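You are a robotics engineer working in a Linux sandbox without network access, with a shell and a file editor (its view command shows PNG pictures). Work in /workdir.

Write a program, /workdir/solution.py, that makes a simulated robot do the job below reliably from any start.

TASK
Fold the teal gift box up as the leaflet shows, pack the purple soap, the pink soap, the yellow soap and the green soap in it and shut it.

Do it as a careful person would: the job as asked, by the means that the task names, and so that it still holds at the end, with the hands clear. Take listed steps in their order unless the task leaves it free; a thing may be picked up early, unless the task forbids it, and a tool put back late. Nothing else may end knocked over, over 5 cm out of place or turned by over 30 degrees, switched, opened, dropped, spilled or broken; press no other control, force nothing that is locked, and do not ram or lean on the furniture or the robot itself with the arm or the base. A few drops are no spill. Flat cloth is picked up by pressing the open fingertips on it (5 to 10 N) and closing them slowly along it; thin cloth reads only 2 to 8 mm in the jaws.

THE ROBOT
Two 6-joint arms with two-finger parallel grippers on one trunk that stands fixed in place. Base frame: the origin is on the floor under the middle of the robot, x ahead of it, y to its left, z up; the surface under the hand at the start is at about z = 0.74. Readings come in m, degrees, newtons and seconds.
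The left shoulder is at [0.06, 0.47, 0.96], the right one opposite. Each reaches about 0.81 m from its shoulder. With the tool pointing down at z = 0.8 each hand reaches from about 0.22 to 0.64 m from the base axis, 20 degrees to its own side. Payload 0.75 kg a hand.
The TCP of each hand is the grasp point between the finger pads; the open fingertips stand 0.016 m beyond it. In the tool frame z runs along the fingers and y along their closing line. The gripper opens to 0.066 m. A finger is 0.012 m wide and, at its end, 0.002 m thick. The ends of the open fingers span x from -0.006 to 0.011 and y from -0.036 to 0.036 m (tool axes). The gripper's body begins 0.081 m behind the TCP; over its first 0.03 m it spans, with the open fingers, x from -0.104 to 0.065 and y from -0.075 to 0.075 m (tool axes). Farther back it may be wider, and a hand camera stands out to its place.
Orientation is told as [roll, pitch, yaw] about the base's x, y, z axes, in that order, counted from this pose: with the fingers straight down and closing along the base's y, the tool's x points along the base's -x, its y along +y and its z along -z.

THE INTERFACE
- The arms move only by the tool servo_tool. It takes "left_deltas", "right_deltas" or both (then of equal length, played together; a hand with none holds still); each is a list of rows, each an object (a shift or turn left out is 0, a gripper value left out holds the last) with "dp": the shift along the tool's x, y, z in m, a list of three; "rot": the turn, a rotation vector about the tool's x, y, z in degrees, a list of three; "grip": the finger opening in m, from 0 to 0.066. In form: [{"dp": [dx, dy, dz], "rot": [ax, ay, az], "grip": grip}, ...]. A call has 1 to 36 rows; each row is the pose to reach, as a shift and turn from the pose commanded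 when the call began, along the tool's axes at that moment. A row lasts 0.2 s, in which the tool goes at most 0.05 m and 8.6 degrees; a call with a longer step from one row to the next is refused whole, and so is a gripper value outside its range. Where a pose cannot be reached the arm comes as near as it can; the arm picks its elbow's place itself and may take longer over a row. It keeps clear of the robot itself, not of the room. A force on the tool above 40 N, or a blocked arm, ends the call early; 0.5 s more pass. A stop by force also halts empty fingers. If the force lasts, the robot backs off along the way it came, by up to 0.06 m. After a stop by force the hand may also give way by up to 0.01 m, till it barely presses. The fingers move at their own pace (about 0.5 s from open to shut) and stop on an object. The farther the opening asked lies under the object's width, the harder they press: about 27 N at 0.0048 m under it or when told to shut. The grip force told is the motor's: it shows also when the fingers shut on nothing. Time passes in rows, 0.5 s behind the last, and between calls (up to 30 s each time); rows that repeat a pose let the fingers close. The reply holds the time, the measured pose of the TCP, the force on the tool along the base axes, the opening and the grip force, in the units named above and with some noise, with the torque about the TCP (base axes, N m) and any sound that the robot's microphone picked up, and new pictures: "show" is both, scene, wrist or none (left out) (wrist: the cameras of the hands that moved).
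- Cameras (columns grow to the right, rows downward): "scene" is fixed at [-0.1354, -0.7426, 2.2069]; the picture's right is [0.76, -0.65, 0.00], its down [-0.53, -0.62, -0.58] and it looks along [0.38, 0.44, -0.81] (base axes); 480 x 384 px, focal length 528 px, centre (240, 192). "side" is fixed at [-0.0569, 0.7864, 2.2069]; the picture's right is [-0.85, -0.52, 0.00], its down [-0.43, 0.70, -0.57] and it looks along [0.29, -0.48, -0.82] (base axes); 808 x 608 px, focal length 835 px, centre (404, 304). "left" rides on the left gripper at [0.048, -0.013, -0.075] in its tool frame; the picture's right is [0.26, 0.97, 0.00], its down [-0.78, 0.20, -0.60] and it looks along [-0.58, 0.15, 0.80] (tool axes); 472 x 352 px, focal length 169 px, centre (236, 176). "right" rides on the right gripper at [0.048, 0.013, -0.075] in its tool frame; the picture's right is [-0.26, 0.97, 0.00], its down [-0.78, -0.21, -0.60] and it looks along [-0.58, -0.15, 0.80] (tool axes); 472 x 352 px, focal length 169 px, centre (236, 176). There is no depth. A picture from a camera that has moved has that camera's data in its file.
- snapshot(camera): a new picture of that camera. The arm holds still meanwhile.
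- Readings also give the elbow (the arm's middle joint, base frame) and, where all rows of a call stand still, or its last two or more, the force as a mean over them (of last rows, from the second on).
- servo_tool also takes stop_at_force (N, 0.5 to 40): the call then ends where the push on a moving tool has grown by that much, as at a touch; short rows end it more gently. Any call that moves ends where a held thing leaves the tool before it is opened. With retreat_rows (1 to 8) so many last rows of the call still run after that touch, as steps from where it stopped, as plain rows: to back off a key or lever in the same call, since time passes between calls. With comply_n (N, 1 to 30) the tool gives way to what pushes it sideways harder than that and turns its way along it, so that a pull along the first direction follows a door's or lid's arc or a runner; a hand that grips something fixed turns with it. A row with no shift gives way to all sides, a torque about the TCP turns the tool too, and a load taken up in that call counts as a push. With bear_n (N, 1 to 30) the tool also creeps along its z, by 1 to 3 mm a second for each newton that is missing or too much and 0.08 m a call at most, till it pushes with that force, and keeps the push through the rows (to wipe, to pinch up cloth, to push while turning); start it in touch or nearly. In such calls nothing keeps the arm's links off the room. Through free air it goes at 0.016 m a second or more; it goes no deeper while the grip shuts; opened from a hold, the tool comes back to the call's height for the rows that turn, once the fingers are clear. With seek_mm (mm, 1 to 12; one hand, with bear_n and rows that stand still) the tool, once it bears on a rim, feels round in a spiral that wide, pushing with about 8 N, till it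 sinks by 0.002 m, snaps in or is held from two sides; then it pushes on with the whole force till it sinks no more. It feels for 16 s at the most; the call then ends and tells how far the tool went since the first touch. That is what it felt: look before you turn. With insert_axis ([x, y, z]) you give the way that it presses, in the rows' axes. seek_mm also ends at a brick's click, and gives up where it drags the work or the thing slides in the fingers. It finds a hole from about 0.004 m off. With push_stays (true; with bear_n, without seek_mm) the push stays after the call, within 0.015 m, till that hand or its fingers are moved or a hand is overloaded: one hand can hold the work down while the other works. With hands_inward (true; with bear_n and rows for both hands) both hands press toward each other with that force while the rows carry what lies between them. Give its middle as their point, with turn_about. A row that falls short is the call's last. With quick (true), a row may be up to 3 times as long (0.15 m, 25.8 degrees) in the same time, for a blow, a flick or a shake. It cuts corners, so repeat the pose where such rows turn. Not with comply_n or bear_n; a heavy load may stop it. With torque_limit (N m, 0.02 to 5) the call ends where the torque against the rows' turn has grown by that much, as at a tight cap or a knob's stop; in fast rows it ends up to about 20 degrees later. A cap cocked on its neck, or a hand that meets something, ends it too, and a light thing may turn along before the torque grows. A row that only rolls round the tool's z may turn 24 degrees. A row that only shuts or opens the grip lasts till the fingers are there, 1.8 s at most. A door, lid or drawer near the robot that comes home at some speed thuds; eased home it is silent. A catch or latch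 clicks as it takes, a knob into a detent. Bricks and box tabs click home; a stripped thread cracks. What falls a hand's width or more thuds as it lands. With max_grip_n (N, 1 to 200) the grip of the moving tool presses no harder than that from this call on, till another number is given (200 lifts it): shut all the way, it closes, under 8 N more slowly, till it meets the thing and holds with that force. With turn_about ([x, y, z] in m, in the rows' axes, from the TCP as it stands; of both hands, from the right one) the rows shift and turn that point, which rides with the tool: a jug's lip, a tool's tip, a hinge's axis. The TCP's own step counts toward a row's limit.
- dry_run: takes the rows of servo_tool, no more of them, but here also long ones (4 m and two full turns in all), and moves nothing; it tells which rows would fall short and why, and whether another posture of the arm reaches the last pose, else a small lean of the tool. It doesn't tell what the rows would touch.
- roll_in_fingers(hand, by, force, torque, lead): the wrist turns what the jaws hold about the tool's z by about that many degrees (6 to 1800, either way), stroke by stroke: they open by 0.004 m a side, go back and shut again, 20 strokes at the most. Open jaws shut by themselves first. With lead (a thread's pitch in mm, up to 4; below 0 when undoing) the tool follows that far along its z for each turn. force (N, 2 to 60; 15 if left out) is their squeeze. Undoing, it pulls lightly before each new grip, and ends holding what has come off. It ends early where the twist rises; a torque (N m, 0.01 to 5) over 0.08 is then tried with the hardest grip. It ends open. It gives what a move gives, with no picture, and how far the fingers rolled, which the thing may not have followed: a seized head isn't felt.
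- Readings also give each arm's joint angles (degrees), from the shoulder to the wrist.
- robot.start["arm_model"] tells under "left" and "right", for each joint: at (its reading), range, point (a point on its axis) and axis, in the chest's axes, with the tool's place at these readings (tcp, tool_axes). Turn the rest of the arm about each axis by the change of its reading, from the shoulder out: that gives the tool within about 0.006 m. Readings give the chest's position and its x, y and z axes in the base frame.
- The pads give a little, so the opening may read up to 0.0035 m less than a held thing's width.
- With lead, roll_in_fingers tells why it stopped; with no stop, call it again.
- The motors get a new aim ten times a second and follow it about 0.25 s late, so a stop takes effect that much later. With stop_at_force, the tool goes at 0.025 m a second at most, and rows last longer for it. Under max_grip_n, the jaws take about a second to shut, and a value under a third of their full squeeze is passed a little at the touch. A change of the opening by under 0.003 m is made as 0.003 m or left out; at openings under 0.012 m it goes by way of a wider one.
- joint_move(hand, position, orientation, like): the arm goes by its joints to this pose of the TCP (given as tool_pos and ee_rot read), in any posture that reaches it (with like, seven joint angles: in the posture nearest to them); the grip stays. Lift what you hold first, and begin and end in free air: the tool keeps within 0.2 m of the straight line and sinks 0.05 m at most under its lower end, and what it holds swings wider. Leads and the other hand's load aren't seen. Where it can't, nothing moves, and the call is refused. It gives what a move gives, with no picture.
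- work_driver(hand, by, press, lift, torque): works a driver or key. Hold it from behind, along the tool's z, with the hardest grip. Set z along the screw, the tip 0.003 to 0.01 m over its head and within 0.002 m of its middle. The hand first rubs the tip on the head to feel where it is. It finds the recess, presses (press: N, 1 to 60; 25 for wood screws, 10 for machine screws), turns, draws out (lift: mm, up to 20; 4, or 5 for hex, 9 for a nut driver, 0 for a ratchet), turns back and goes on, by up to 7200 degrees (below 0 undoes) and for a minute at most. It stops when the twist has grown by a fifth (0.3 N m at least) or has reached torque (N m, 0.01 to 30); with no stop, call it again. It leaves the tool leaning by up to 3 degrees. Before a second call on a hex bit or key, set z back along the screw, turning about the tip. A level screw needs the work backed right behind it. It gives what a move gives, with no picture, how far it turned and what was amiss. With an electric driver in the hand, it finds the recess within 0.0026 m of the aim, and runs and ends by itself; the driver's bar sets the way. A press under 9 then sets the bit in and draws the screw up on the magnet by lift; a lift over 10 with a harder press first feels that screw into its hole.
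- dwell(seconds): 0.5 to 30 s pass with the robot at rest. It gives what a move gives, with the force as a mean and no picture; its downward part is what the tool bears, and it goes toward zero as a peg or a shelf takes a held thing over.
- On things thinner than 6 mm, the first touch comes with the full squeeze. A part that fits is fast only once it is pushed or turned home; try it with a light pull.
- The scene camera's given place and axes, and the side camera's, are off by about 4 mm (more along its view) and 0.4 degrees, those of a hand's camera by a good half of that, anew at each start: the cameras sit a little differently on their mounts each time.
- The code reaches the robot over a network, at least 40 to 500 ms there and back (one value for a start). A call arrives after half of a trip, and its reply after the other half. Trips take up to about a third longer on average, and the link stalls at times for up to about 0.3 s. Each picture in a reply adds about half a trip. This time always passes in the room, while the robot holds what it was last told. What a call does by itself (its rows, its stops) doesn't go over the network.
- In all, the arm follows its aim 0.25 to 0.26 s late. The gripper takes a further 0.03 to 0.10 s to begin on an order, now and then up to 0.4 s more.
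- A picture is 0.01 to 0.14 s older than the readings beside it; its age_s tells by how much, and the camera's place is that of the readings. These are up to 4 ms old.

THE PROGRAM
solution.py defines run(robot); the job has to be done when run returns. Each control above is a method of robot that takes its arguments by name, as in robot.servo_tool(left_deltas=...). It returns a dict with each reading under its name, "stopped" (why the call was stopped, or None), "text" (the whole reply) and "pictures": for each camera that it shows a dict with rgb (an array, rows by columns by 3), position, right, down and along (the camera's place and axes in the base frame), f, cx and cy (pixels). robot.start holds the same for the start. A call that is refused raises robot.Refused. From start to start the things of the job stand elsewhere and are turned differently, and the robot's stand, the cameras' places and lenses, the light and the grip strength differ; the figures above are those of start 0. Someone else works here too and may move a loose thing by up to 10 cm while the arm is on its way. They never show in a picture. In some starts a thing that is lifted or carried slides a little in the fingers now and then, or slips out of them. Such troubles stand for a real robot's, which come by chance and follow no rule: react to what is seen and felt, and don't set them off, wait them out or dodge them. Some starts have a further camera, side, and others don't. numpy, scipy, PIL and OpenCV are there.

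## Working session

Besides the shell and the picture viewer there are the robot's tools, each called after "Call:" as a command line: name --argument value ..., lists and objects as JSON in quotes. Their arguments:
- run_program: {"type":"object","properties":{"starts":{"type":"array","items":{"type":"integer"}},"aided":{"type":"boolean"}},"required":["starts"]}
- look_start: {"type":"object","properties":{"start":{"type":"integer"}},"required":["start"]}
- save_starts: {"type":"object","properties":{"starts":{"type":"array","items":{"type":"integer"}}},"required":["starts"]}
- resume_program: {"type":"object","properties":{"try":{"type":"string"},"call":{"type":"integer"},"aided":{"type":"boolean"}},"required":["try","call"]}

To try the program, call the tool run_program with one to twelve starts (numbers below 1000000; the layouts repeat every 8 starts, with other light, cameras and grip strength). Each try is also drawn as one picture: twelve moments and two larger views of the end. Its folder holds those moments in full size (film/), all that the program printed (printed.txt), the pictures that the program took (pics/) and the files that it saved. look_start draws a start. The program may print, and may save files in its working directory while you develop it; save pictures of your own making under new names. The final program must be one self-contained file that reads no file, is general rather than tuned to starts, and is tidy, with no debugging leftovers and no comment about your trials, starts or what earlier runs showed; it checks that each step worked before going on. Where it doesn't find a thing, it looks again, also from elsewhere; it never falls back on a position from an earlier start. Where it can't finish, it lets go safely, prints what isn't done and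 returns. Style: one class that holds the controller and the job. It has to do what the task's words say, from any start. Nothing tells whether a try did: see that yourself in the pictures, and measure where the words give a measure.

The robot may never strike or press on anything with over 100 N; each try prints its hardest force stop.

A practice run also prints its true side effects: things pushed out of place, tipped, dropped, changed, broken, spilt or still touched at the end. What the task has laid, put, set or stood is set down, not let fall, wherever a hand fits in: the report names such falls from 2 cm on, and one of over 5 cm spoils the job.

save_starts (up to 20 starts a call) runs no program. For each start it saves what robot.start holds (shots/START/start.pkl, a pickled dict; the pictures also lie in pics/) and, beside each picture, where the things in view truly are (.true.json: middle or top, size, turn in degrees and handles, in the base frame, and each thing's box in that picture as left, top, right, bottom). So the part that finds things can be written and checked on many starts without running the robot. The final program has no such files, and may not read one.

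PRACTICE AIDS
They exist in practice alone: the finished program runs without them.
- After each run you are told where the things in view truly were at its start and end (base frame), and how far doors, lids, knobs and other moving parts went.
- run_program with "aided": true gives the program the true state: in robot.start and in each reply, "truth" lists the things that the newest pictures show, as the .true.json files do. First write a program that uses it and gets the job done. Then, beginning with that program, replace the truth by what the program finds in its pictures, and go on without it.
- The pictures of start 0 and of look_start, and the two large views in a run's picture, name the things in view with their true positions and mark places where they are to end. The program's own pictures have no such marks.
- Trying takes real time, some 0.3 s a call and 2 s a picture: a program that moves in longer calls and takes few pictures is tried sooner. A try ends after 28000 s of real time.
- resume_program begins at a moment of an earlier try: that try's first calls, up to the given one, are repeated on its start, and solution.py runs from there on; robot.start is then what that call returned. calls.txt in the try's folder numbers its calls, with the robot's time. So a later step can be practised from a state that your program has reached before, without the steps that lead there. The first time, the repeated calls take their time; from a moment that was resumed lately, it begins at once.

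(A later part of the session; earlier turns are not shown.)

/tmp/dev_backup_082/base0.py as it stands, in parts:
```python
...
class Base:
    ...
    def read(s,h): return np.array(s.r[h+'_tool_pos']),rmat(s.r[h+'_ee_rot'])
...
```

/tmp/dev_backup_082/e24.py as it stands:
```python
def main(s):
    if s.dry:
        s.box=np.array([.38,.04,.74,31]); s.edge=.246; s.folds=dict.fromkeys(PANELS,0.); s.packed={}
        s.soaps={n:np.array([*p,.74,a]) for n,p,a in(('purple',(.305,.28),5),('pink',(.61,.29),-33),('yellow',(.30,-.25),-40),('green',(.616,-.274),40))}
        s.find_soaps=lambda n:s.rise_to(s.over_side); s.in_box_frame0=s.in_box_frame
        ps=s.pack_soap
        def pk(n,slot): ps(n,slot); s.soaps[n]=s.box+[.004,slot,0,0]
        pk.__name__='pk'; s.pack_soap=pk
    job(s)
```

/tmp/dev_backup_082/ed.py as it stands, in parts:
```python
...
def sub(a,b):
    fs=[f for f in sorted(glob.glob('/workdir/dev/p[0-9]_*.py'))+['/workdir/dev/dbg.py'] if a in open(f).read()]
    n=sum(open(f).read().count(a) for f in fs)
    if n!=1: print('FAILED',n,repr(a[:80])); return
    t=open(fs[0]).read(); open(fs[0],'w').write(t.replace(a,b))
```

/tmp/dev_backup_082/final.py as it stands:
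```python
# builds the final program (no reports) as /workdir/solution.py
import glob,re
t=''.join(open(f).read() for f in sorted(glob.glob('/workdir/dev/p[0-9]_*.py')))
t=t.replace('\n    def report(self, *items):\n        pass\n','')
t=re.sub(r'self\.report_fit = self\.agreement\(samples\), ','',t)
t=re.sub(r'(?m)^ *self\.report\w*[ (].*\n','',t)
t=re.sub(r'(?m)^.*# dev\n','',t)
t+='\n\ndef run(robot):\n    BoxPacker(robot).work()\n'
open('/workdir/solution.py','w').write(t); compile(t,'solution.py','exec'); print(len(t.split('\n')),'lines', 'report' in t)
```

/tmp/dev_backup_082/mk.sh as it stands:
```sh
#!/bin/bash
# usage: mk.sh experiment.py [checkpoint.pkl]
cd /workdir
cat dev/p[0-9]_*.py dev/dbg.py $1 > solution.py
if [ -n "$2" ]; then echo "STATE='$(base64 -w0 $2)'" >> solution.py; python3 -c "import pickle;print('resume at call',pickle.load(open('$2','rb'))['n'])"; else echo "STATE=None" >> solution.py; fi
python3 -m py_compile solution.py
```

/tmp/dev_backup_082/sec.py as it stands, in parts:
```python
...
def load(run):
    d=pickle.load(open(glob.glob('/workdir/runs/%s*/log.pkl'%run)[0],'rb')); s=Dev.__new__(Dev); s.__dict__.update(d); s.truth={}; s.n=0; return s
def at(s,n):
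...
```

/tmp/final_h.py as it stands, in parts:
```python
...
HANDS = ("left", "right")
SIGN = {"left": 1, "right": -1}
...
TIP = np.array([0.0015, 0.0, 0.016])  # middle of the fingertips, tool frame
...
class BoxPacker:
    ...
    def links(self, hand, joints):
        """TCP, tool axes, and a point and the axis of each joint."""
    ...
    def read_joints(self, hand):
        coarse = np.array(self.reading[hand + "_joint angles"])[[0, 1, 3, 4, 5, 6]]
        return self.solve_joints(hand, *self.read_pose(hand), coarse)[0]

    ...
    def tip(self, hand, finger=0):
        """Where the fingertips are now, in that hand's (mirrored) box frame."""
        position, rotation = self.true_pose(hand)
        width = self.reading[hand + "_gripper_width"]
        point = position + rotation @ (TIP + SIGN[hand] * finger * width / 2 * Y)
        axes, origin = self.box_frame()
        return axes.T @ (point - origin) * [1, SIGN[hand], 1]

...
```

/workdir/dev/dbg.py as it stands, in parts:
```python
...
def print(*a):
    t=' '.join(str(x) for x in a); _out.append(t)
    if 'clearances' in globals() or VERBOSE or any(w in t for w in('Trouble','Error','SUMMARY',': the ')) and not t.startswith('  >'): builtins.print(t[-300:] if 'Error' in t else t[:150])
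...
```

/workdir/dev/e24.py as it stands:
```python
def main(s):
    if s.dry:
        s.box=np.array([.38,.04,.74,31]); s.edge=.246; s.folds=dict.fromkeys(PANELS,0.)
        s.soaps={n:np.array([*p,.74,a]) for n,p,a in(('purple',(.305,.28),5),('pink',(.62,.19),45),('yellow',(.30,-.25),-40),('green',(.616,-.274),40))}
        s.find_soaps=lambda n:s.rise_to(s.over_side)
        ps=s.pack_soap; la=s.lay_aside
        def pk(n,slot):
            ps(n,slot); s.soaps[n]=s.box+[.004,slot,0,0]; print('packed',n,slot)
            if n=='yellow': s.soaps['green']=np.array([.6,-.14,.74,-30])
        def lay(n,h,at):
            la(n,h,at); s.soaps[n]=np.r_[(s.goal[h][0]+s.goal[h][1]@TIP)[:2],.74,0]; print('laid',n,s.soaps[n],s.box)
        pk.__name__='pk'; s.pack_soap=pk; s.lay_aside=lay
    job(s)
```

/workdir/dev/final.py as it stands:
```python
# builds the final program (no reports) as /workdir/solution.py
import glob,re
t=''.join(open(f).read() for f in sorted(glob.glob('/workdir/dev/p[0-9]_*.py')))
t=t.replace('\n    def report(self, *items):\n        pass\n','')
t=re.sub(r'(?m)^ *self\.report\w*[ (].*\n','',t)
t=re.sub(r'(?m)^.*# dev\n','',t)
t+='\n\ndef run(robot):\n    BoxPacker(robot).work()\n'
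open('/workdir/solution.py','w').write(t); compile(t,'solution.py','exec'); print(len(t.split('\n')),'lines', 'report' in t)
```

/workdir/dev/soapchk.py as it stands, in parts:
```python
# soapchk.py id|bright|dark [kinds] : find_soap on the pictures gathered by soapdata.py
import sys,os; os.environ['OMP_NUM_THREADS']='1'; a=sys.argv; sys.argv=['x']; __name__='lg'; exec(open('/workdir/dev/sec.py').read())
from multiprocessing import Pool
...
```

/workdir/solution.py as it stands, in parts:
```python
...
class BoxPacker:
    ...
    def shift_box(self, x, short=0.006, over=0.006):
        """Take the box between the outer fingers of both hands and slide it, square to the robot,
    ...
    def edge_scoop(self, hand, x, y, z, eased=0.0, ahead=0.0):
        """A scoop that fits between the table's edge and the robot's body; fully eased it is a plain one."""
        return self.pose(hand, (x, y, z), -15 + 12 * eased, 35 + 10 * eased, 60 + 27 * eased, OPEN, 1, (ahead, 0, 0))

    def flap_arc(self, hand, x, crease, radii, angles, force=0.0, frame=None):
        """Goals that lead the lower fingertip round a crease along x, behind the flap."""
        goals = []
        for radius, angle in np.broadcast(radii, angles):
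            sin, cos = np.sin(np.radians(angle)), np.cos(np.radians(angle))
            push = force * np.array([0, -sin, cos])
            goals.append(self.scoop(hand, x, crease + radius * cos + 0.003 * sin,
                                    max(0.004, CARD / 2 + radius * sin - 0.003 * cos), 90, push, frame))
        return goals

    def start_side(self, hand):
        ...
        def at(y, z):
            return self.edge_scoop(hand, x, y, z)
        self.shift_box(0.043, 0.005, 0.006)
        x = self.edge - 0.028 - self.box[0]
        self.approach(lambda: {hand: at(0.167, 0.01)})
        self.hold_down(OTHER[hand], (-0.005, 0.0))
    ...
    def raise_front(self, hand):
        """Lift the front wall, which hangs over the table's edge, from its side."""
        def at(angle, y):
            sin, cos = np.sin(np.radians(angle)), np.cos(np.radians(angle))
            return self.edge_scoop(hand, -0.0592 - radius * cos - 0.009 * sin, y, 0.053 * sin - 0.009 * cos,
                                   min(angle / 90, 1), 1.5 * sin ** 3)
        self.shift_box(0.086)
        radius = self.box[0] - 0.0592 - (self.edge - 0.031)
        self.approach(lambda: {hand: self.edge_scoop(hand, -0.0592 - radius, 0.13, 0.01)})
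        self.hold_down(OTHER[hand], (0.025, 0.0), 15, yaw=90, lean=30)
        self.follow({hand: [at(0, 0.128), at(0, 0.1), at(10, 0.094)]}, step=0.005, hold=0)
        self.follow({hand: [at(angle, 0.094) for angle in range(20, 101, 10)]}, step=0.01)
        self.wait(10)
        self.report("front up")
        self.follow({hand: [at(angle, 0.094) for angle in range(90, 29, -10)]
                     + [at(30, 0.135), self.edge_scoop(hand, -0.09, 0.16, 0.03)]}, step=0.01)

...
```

```bash
cd /workdir; cat dev/sec.py | head -40; cat dev/dbg.py | head -90; head -40 runs/102_start1060/out.txt | cut -c1-220
```

```text
# side section (box x-z plane) of card and hands at logged calls: sec.py run n1,n2,.. [y0 y1]
import sys,glob,pickle
src=''.join(open(f).read() for f in sorted(glob.glob('/workdir/dev/p[0-9]_*.py')))+open('/workdir/dev/dbg.py').read(); exec(src); exec(open('/workdir/dev/geo.py').read())
from PIL import Image,ImageDraw
def load(run):
    d=pickle.load(open(glob.glob('/workdir/runs/%s*/log.pkl'%run)[0],'rb')); s=Dev.__new__(Dev); s.__dict__.update(d); s.truth={}; s.n=0; return s
def at(s,n):
    s.truth={}
    for l in s.log:
        if l['n']>n: break
        s.n=l['n']; s.note(l['r']); last=l
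        if 'left_tool_pos' in l['r']: s.reading=l['r']
    s.offset=last.get('offset',s.offset)
    s.folds={**last['folds'],**{k:t['now'] for k,t in s.truth.items() if 'now' in t and k in PANELS}}
    for k,t in s.truth.items():
        if 'now' in t and k not in PANELS: pass
    s.box=s.tbox()+(s.tdelta if s.tdelta is not None else 0)
if __name__=='__main__':
    s=load(sys.argv[1]); ns=[int(a) for a in sys.argv[2].split(',')]; ax=int(sys.argv[3]) if len(sys.argv)>3 else 0
    c0=float(sys.argv[4]) if len(sys.argv)>4 else 0; K=int(sys.argv[5]) if len(sys.argv)>5 else 2400
    W=Image.new('RGB',(500*min(3,len(ns)),420*((len(ns)+2)//3)),'white'); D=ImageDraw.Draw(W)
    for i,n in enumerate(ns):
        at(s,n); A,o=s.box_frame(); ox,oy=500*(i%3)+250,420*(i//3)+400
        def px(P): return [(ox+(p[ax]-c0)*K,oy-p[2]*K) for p in P]
        for h,col in zip(HANDS,('red','blue')):
            F,B,_=hand_pts(s,h,s.read_joints(h)+s.offset[h],s.reading[h+'_gripper_width'])
            for x,y in px((np.vstack([F,B])-o)@A):
                if abs(x-ox)<248 and oy-400<y: D.point((x,y),col)
        for k,(R,t) in panel_poses(s.folds).items():
            P=np.c_[np.array(PANELS[k][3]),np.full(len(PANELS[k][3]),CARD/2)]@R.T+t; q=[(min(max(x,ox-249),ox+249),max(y,oy-400)) for x,y in px(P)]; D.line(q+q[:1],'teal',1)
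        D.text((ox-240,oy-395),str(n),'black')
    W.save('/tmp/v.png')

import pickle, base64, traceback, time
np.set_printoptions(precision=4,suppress=True,linewidth=220)
SHORT={'left side':'left side','right side':'right side','front wall':'front','wall top':'top','inner wall':'inner','back wall':'back','lid':'lid','lid flap':'tuck','left lid wing':'left wing','right lid wing':'right wing'}
def ab(n): return ''.join(w[0] for w in n.split()) if ' ' in n else n
class Dev(BoxPacker):
    def boot(s,state=None):
        s.log=[]; s.looks=[]; s.shots=[]; s.n=0; s.truth={}
        if state:
            d=pickle.loads(base64.b64decode(state)); s.__dict__.update(d)
            s.reading=dict(s.reading,**{k:v for k,v in s.robot.start.items()})
            s.robot.start['pictures']=dict.fromkeys(d.get('cams',('scene',)))
            if 'fixed' not in d: s.fixed=tuple(c for c in s.robot.start['pictures'] if c not in HANDS)
            if 'calibrated' not in d: s.calibrated=dict(s.offset)
            if not hasattr(s,'gain'): s.gain=dict.fromkeys(('left','right','scene','side'),1.0)
            if not hasattr(s,'adrift'): s.adrift=set()
            if not hasattr(s,'looks'): s.looks=[]
            if 'goal' not in d:
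                s.goal={}; [s.rebase(h) for h in HANDS]
        s.note(s.robot.start)
    def note(s,r):
        for t in r.get('truth') or []:
            n=t['name'].replace('teal gift box ',''); s.truth[SHORT.get(n,n)]=dict(t,n=s.n)
    def call(s,control,**a):
        r=super().call(control,**a); s.n+=1; s.note(r)
        s.log.append(dict(n=s.n,r={k:v for k,v in r.items() if k!='pictures'},offset=dict(s.offset),aim=dict(s.aim),heading=dict(s.heading),box=s.box.copy(),folds=dict(s.folds)))
        for l in r['text'].split('\n'):
            if any(w in l for w in('reach','sound','clear','click','short','hear','stopped')): print('  >',s.n,l[:160])
        return r
    def report(s,*a):
        if s.dry: return
        if len(a)==1 and s.truth: s.tr(a[0])
        else: print(s.n,*a)
    def play(s,tracks,**k):
        st={h:(s.aim[h]+s.offset[h],s.grip[h]) for h in HANDS}; worst={}
        for i in range(0,len(next(iter(tracks.values()))),1):
            for h,t in tracks.items(): st[h]=(t[i][0]+s.offset[h],t[i][1])
            if s.dry:
                for n,v in clearances(s,st,tracks if k.get('free') and i>2 else ()).items(): worst[n]=min(worst.get(n,1),v)
        bad={n:round(v*1000) for n,v in worst.items() if v<(.022 if 'j6' in n else .015 if 'table' in n else .012)}
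        bad,s.lastbad={n:v for n,v in bad.items() if v<s.lastbad.get(n,99)-1},bad
        if bad: print('  !! call',s.n+1,traceback.extract_stack()[-3].name,traceback.extract_stack()[-4].name,bad)
        return super().play(tracks,**k)
    carrier=None; dry=False; shown={}; lastbad={}
    def soap(s,n):
        t=s.truth[n+' soap']; return np.r_[np.array(t['centre'][:2])+s.tdelta[:2],s.box[2],(t['yaw']+180)%180-90]
    def ck(s,name):
        if s.dry: return
        s.cams=list(s.robot.start['pictures']); d={k:v for k,v in s.__dict__.items() if k not in('robot','log','looks','shots','raw_rgb')}; d['reading']={k:v for k,v in s.reading.items() if k!='pictures'}
        pickle.dump(d,open(f'ck_{name}.pkl','wb')); print('== ck',name,'call',s.n,'t',s.reading['t'])
    def tr(s,tag=''):
        if s.dry: return
        b=s.truth.get('teal gift box'); 
        f=' '.join('%s=%.0f'%(''.join(w[0] for w in n.split()) if ' ' in n else n,t['now']) for n,t in sorted(s.truth.items()) if 'now' in t and t['n']==s.n and abs(t['now']-s.shown.get(n,0))>1.5)
        s.shown={**s.shown,**{n:t['now'] for n,t in s.truth.items() if 'now' in t and t['n']==s.n and abs(t['now']-s.shown.get(n,0))>1.5}}
        print(s.n,tag,'|',f,'|',(b['centre'],b['yaw']+90,b['tilt']) if b and b['n']==s.n else '','| err L',s.err('left'),'R',s.err('right'),'Ft %.1f %.1f'%(s.ft('left'),s.ft('right')))
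    def balanced(s,x):
        s.raw_rgb=x['rgb']; return super().balanced(x)
    def shot(s,c,reply=None):
        r=super().shot(c,reply); s.shots.append(dict(r,rgb=s.raw_rgb,overexposed=None,n=s.n,truth=dict(s.truth),box=s.box.copy(),folds=dict(s.folds),offset=dict(s.offset))); return r
    def look(s,*g,**k):
        if s.dry:
            if g: s.folds.update(g[0])
            return [None]
        b=s.box.copy(); r=super().look(*g,**k)
        e=''
        if s.truth:
            if not hasattr(s,'tdelta'): s.tdelta=s.box-s.tbox(); print('tdelta',s.tdelta)
            e=(s.box-s.tbox()-s.tdelta)*[1000,1000,1000,1]; e[3]=(e[3]+180)%360-180; e='err %s'%e[[0,1,3]].round(1)
        fr=[f.name for f in traceback.extract_stack()]; tag=fr[-2][:3]+':'+fr[-3]
        print(s.n,tag,'a%.2f'%s.report_fit,'mv',((s.box-b)*[1000,1000,1000,1])[[0,1,3]].round().astype(int),e,' '.join('%s=%.0f~%.0f(%s)'%(ab(n),s.folds[n],s.report_sd[n],s.truth.get(n,{}).get('now')) for n in (g[0] if g else ())))
        return r
    def report_second(s,shots,guesses,short):
        if short or not SECOND: return
        keep=s.box.copy(),dict(s.folds),dict(s.offset)
        s.attempt(s.look_closer,shots,guesses)
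        s.box,s.folds,s.offset=keep; [s.rebase(h) for h in HANDS]
    def find_soap(s,n,shots,*a):
        if s.dry: return True
        r=super().find_soap(n,shots,*a); t=s.truth.get(n+' soap'); e=''
        if t and r and hasattr(s,'tdelta'):
            e=(s.soaps[n]-s.soap(n))*[1000,1000,0,1]; e[3]=(e[3]+90)%180-90; e='err %s'%e[[0,1,3]].round().astype(int)
        if a or len(shots)==1 or not r or s.report_soap<.45 or n not in s.told: print(s.n,n,'%.2f'%s.report_soap,s.soaps.get(n),e)
        s.told=s.told|{n}
        return r
    told=set()
    def survey(s):
        if s.dry: return
        super().survey()
        if s.truth: s.tdelta=s.box-s.tbox(); print('tdelta',s.tdelta,'true edge',s.edge-s.tdelta[0])
4 rough [ 0.388  0.036  0.74  30.   ]
10 fit [ 0.3852  0.0213  0.7393 30.5725]
10 edge 0.2462564538916075
tdelta [-0.0016 -0.0067 -0.0007 -0.8702] true edge 0.24790300897120404
13 purple 0.55 [0.44   0.314  0.7393 4.5   ] err [ 8 -2 -2]
13 pink 0.67 [  0.5575   0.307    0.7393 -16.5   ] err [ 8 -2 -4]
13 yellow 0.69 [  0.504   -0.177    0.7393 -22.5   ] err [-2 -2  0]
13 green 0.59 [ 0.598  -0.273   0.7393 33.    ] err [-3 -2 -3]
15 yellow 0.71 [  0.5055  -0.176    0.7393 -21.75  ] err [-1 -1  0]
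28 ins:clear_table a0.99 mv [0 0 0] err [ 0.4  0.1 -0.1] 
== ck 1 call 28 t 61.8
31 app:shift_box a0.99 mv [-1 -1  0] err [-0.5 -0.9  0. ] 
38 ins:shift_box a0.99 mv [ 4 -1  2] err [-3.  2. -0.] 
  > 39 every row is in reach
42 app:start_side a0.99 mv [0 0 0] err [-2.9  2.3 -0.2] 
  > 43 every row is in reach
  > 47 every row is in reach
49 side started | lfe=28 ls=40 | ([0.3, 0.008, 0.741], 2.0, 0) | err L [ 3  6 -5] R [ 4 -2  4] Ft -1.9 -0.5
  > 50 every row is in reach
  > 52 every row is in reach
55 ins:fold a0.99 mv [2 6 0] err [-2.7  3.2 -0.3] ls=20~1(18.9) lfe=-1~7(11.7)
55 purple 0.33 [ 0.435   0.3253  0.7392 59.25  ] err [ 3  9 52]
55 green 0.21 [ 0.595  -0.275   0.7393 36.    ] 
58 app:shift_box a0.99 mv [ 1 -1  0] err [-1.7  1.7 -0. ] 
65 ins:shift_box a0.99 mv [ 2 -3  1] err [-2.7  3.3 -0.1] 
  > 66 every row is in reach
69 app:start_side a0.99 mv [ 0 -1  0] err [-2.6  2.3  0. ] 
  > 70 every row is in reach
  > 74 every row is in reach
  > 75 stopped in row 9 (right hand): the force on the tool passed its limit at 40 N (the readings are from after the stop); the commanded pose is now the measured one
start side: the arm was stopped in row 9 (right hand): the force on the tool passed its limit at 40 N (the readings are from after the stop); the commanded pose is now the measured one
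  > 77 every row is in reach
  > 80 every row is in reach
84 ins:fold a0.99 mv [-2 -2  0] err [-1.9  2.3 -0.1] rs=2~1(0.0) rfe=0~3(0.0)
87 loo:attempt a0.99 mv [0 0 0] err [-2.3  2.5 -0.1] rs=1~1(0.0) rfe=3~2(0.0)
88 purple 0.35 [ 0.4403  0.3378  0.7392 56.25  ] err [ 8 21 49]
88 green 0.18 [ 0.595  -0.275   0.7393 36.    ] 
  > 89 every row is in reach
92 app:start_side a0.99 mv [1 0 0] err [-1.6  2.5 -0.1] 
  > 93 every row is in reach
```

```bash
cd /workdir; cat > /tmp/b.py <<'E'
import sys; a=sys.argv; sys.argv=['x']; __name__='lg'; exec(open('/workdir/dev/sec.py').read())
import builtins,re
for f in sorted(glob.glob('/workdir/runs/*/log.pkl')):
    run=f.split('/')[-2]
    if int(run[:3])<80: continue
    try: s=load(run); out=open(f.replace('log.pkl','out.txt')).read()
    except Exception as e: continue
    m=re.search(r'true edge ([\d.]+)',out)
    if not m: continue
    te=float(m.group(1))
    L={l['n']:l for l in s.log}
    ns=[int(x)-1 for x in re.findall(r'^(\d+) side started',out,re.M)]
    for l in s.log:
        if l['r'].get('stopped') and l['n']<130 and 'force' in l['r']['stopped']: ns.append(l['n'])
    for n in sorted(ns):
        l=L[n]; r=l['r']
        if 'left_tool_pos' not in r: continue
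        at(s,n)
        h=min(HANDS,key=lambda h:r[h+'_tool_pos'][0]) 
        q=s.read_joints(h); p,R=s.links(h,q+s.offset[h])[:2]; w=r[h+'_gripper_width']; tip=p+R@(TIP+SIGN[h]*w/2*Y); pa,Ra=s.links(h,l['aim'][h]+s.offset[h])[:2]; am=pa+Ra@(TIP+SIGN[h]*w/2*Y)
        nxt=re.search(r'^%d side started \|([^|]*)'%(n+1),out,re.M)
        builtins.print(run,n,h[0],'box-e %.0f yaw %.1f'%((l['box'][0]-s.edge)*1000,l['box'][3]),'e err %.1f'%((s.edge-te)*1000),'aim-e %.0f tip-e %.0f'%((am[0]-s.edge)*1000,(tip[0]-s.edge)*1000),'STOP' if r['stopped'] else (nxt.group(1) if nxt else ''))
E
python3 /tmp/b.py
```

```text
Traceback (most recent call last):
  File "/tmp/b.py", line 22, in <module>
    builtins.print(run,n,h[0],'box-e %.0f yaw %.1f'%((l['box'][0]-s.edge)*1000,l['box'][3]),'e err %.1f'%((s.edge-te)*1000),'aim-e %.0f tip-e %.0f'%((am[0]-s.edge)*1000,(tip[0]-s.edge)*1000),'STOP' if r['stopped'] else (nxt.group(1) if nxt else ''))
                                                                  ^^^^^^
AttributeError: 'Dev' object has no attribute 'edge'
```

```bash
cd /workdir; python3 - <<'E'
t=open('/tmp/b.py').read()
t=t.replace("te=float(m.group(1))","te=float(m.group(1)); s.edge=float(re.search(r'^\\d+ edge ([\\d.]+)',out,re.M).group(1))")
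open('/tmp/b.py','w').write(t)
E
python3 /tmp/b.py
```

```text
080_start10 59 l box-e 45 yaw 0.2 e err -0.8 aim-e -28 tip-e -28  lfe=20 ls=36 
080_start10 76 r box-e 46 yaw -0.2 e err -0.8 aim-e -28 tip-e -27  lfe=8 ls=17 rfe=21 rs=34 
080_start11 72 l box-e 44 yaw -0.1 e err -5.4 aim-e -28 tip-e -28  lfe=18 ls=36 
080_start11 89 r box-e 45 yaw -0.5 e err -5.4 aim-e -30 tip-e -31  lfe=6 ls=17 rfe=26 rs=38 
080_start12 48 l box-e 43 yaw 0.6 e err -1.8 aim-e -31 tip-e -30  lfe=20 ls=44 
080_start12 65 r box-e 44 yaw 0.2 e err -1.8 aim-e -28 tip-e -27  lfe=7 ls=21 rfe=20 rs=38 
080_start13 59 l box-e 45 yaw -0.5 e err -5.4 aim-e -28 tip-e -26  lfe=21 ls=38 
080_start13 76 r box-e 44 yaw -0.7 e err -5.4 aim-e -31 tip-e -30  lfe=8 ls=18 rfe=30 rs=40 
080_start14 48 l box-e 46 yaw 0.3 e err -7.2 aim-e -28 tip-e -27  lfe=25 ls=43 
080_start14 65 r box-e 49 yaw 0.2 e err -7.2 aim-e -27 tip-e -25  lfe=10 ls=21 rfe=23 rs=36 
080_start15 61 l box-e 45 yaw -0.1 e err -6.3 aim-e -28 tip-e -27  lfe=20 ls=40 
080_start15 78 r box-e 45 yaw -0.4 e err -6.3 aim-e -29 tip-e -28  lfe=8 ls=19 rfe=27 rs=39 
080_start16 79 l box-e 42 yaw 0.4 e err -4.4 aim-e -30 tip-e -26  lfe=9 ls=49 
080_start16 96 r box-e 44 yaw -0.1 e err -4.4 aim-e -29 tip-e -28  lfe=1 ls=24 rfe=27 rs=36 
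080_start9 72 l box-e 44 yaw 0.2 e err -7.3 aim-e -29 tip-e -29  lfe=20 ls=37 
080_start9 89 r box-e 45 yaw -0.1 e err -7.3 aim-e -28 tip-e -28  lfe=10 ls=17 rfe=21 rs=36 
082_start17 70 l box-e 45 yaw -0.1 e err -7.1 aim-e -28 tip-e -26  lfe=25 ls=38 
082_start17 91 r box-e 48 yaw -0.5 e err -7.1 aim-e -28 tip-e -26  lfe=13 ls=18 rfe=25 rs=41 
082_start18 59 l box-e 45 yaw -0.6 e err -0.1 aim-e -27 tip-e -26  lfe=22 ls=38 
082_start18 80 r box-e 47 yaw -0.6 e err -0.1 aim-e -28 tip-e -26  lfe=10 ls=19 rfe=25 rs=42 
082_start19 48 l box-e 45 yaw 0.5 e err -6.5 aim-e -31 tip-e -30  lfe=24 ls=41 
082_start19 69 r box-e 45 yaw 0.4 e err -6.5 aim-e -26 tip-e -24  lfe=10 ls=20 rfe=23 rs=44 
082_start20 48 l box-e 44 yaw -0.2 e err -1.2 aim-e -29 tip-e -27  lfe=21 ls=42 
082_start20 69 r box-e 44 yaw -0.5 e err -1.2 aim-e -30 tip-e -28  lfe=8 ls=20 rfe=19 rs=43 
082_start21 59 l box-e 45 yaw -1.0 e err -5.2 aim-e -26 tip-e -24  lfe=17 ls=38 
082_start21 80 r box-e 47 yaw -1.2 e err -5.2 aim-e -30 tip-e -29  lfe=5 ls=18 rfe=24 rs=35 
082_start22 48 l box-e 45 yaw 0.3 e err -7.5 aim-e -30 tip-e -27  lfe=19 ls=39 
082_start22 69 r box-e 45 yaw -0.2 e err -7.5 aim-e -29 tip-e -27  lfe=7 ls=18 rfe=24 rs=36 
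082_start23 59 l box-e 45 yaw 0.3 e err -5.2 aim-e -29 tip-e -29  lfe=21 ls=33 
082_start23 80 r box-e 45 yaw 0.0 e err -5.2 aim-e -28 tip-e -26  lfe=9 ls=15 rfe=50 rs=32 
082_start24 59 l box-e 45 yaw -0.5 e err -4.3 aim-e -27 tip-e -26  lfe=21 ls=39 
082_start24 81 r box-e 44 yaw -1.0 e err -4.3 aim-e -32 tip-e -27  lfe=8 ls=18 rfe=22 rs=40 
086_start32 60 l box-e 45 yaw 0.6 e err -4.4 aim-e -30 tip-e -27  lfe=22 ls=40 
086_start32 77 r box-e 47 yaw 0.2 e err -4.4 aim-e -26 tip-e -26  lfe=10 ls=19 rfe=25 rs=34 
090_start34 59 l box-e 45 yaw -1.4 e err -0.5 aim-e -25 tip-e -23  lfe=22 ls=41 
090_start34 76 r box-e 48 yaw -1.6 e err -0.5 aim-e -32 tip-e -29  lfe=9 ls=20 rfe=27 rs=41 
090_start37 59 l box-e 44 yaw -0.2 e err -5.9 aim-e -28 tip-e -27  lfe=18 ls=37 
090_start37 76 r box-e 44 yaw -0.3 e err -5.9 aim-e -30 tip-e -30  lfe=6 ls=18 rfe=26 rs=37 
097_start39 61 l box-e 45 yaw 0.4 e err -5.8 aim-e -29 tip-e -28  lfe=20 ls=41 
097_start39 78 r box-e 45 yaw -0.0 e err -5.8 aim-e -29 tip-e -28  lfe=8 ls=20 rfe=24 rs=38 
097_start42 63 l box-e 49 yaw -0.5 e err -1.1 aim-e -26 tip-e -24  lfe=20 ls=37 
097_start42 96 r box-e 47 yaw 0.9 e err -1.1 aim-e -27 tip-e -25  lfe=8 ls=14 rfe=20 rs=37 
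097_start44 49 l box-e 44 yaw 0.1 e err -1.5 aim-e -30 tip-e -29  lfe=22 ls=40 
097_start44 66 r box-e 45 yaw -0.3 e err -1.5 aim-e -30 tip-e -28  lfe=10 ls=20 rfe=23 rs=41 
102_start1002 62 l box-e 44 yaw -0.1 e err -1.0 aim-e -28 tip-e -28  lfe=22 ls=38 
102_start1002 79 r box-e 47 yaw -0.3 e err -1.0 aim-e -28 tip-e -26  lfe=10 ls=18 rfe=24 rs=40 
102_start1008 62 l box-e 45 yaw 0.2 e err -4.4 aim-e -30 tip-e -29  lfe=24 ls=42 
102_start1008 80 r box-e 46 yaw -0.3 e err -4.4 aim-e -30 tip-e -25  lfe=10 ls=20 rfe=19 rs=42 
102_start1036 48 l box-e 43 yaw -0.5 e err -1.7 aim-e -28 tip-e -28  lfe=22 ls=38 
102_start1036 65 r box-e 46 yaw -0.7 e err -1.7 aim-e -30 tip-e -28  lfe=10 ls=18 rfe=20 rs=40 
102_start1059 48 l box-e 45 yaw 0.5 e err -5.7 aim-e -31 tip-e -30  lfe=52 ls=27 
102_start1059 65 r box-e 46 yaw 0.1 e err -5.7 aim-e -27 tip-e -26  lfe=26 ls=12 rfe=29 rs=37 
102_start1060 48 l box-e 47 yaw 1.6 e err -1.6 aim-e -32 tip-e -29  lfe=28 ls=40 
102_start1060 75 r box-e 45 yaw 0.7 e err -1.6 aim-e -26 tip-e -22 STOP
102_start1060 98 r box-e 43 yaw 1.1 e err -1.6 aim-e -25 tip-e -21 STOP
102_start1060 120 r box-e 42 yaw 1.2 e err -1.6 aim-e -24 tip-e -25  lfe=12 ls=17 rfe=12 rs=34 
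102_start1073 72 l box-e 45 yaw -0.5 e err -6.5 aim-e -27 tip-e -25  lfe=20 ls=36 
102_start1073 89 r box-e 47 yaw -0.5 e err -6.5 aim-e -29 tip-e -27  lfe=7 ls=16 rfe=46 rs=32 
102_start39 64 l box-e 44 yaw 0.4 e err -5.3 aim-e -29 tip-e -29  lfe=18 ls=39 
102_start39 81 r box-e 45 yaw -0.0 e err -5.3 aim-e -29 tip-e -28  lfe=7 ls=18 rfe=34 rs=36 
102_start42 62 l box-e 46 yaw -0.4 e err 0.1 aim-e -28 tip-e -25  lfe=20 ls=37 
102_start42 79 r box-e 47 yaw -0.5 e err 0.1 aim-e -30 tip-e -28  lfe=8 ls=17 rfe=24 rs=38 
```

```bash
cd /workdir/dev; python3 - <<'E'
from ed import sub
sub('''    def flap_arc(self''','''    def off_edge(self, hand, y, gap):
        """The x in the hand's box frame that, at this y, lies that far off the table's edge."""
        return self.edge - gap - self.box[0] + SIGN[hand] * y * np.sin(np.radians(self.box[3]))

    def flap_arc(self''')
sub('''            return self.edge_scoop(hand, x, y, z)
        self.shift_box(0.043, 0.005, 0.006)
        x = self.edge - 0.028 - self.box[0]
''','''            return self.edge_scoop(hand, self.off_edge(hand, y, 0.028), y, z)
        self.shift_box(0.043, 0.005, 0.006)
''')
sub('''        radius = self.box[0] - 0.0592 - (self.edge - 0.031)
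''','''        radius = -0.0592 - self.off_edge(hand, 0.11, 0.031)
''')
E
cd /workdir; dev/mk.sh dev/e24.py runs/004_start5/ck_cal.pkl; python3 dev/dry.py | tail -15; python3 dev/final.py; awk 'length>120' solution.py; grep -c report solution.py; wc -l solution.py; cp solution.py dev/final_103.py
```

```text
resume at call 8
  !! call 246 both rise_to {'left finger/top': 8}
  !! call 251 take_tray move_tray {'left body/left wing': 1}
  !! call 260 take_soap pack_soap {'left j6': 19}
packed purple 0.0245
packed pink 0.073
packed yellow -0.0245
  !! call 317 lay_aside lay {'right j6': 21}
  !! call 318 set_down lay_aside {'right j6': 19}
laid green [ 0.556 -0.22   0.74   0.   ] [0.351 0.095 0.74  0.   ]
packed green -0.073
  !! call 358 shut_lid attempt {'right body/tuck': 9}
  !! call 359 steer shut_lid {'right body/tuck': 2}
  !! call 360 steer shut_lid {'right body/lid': 1}
  !! call 379 both rise_to {'right finger/lid': 7}
dry: calls 381 time 1116
1600 lines False
0
1599 solution.py
```

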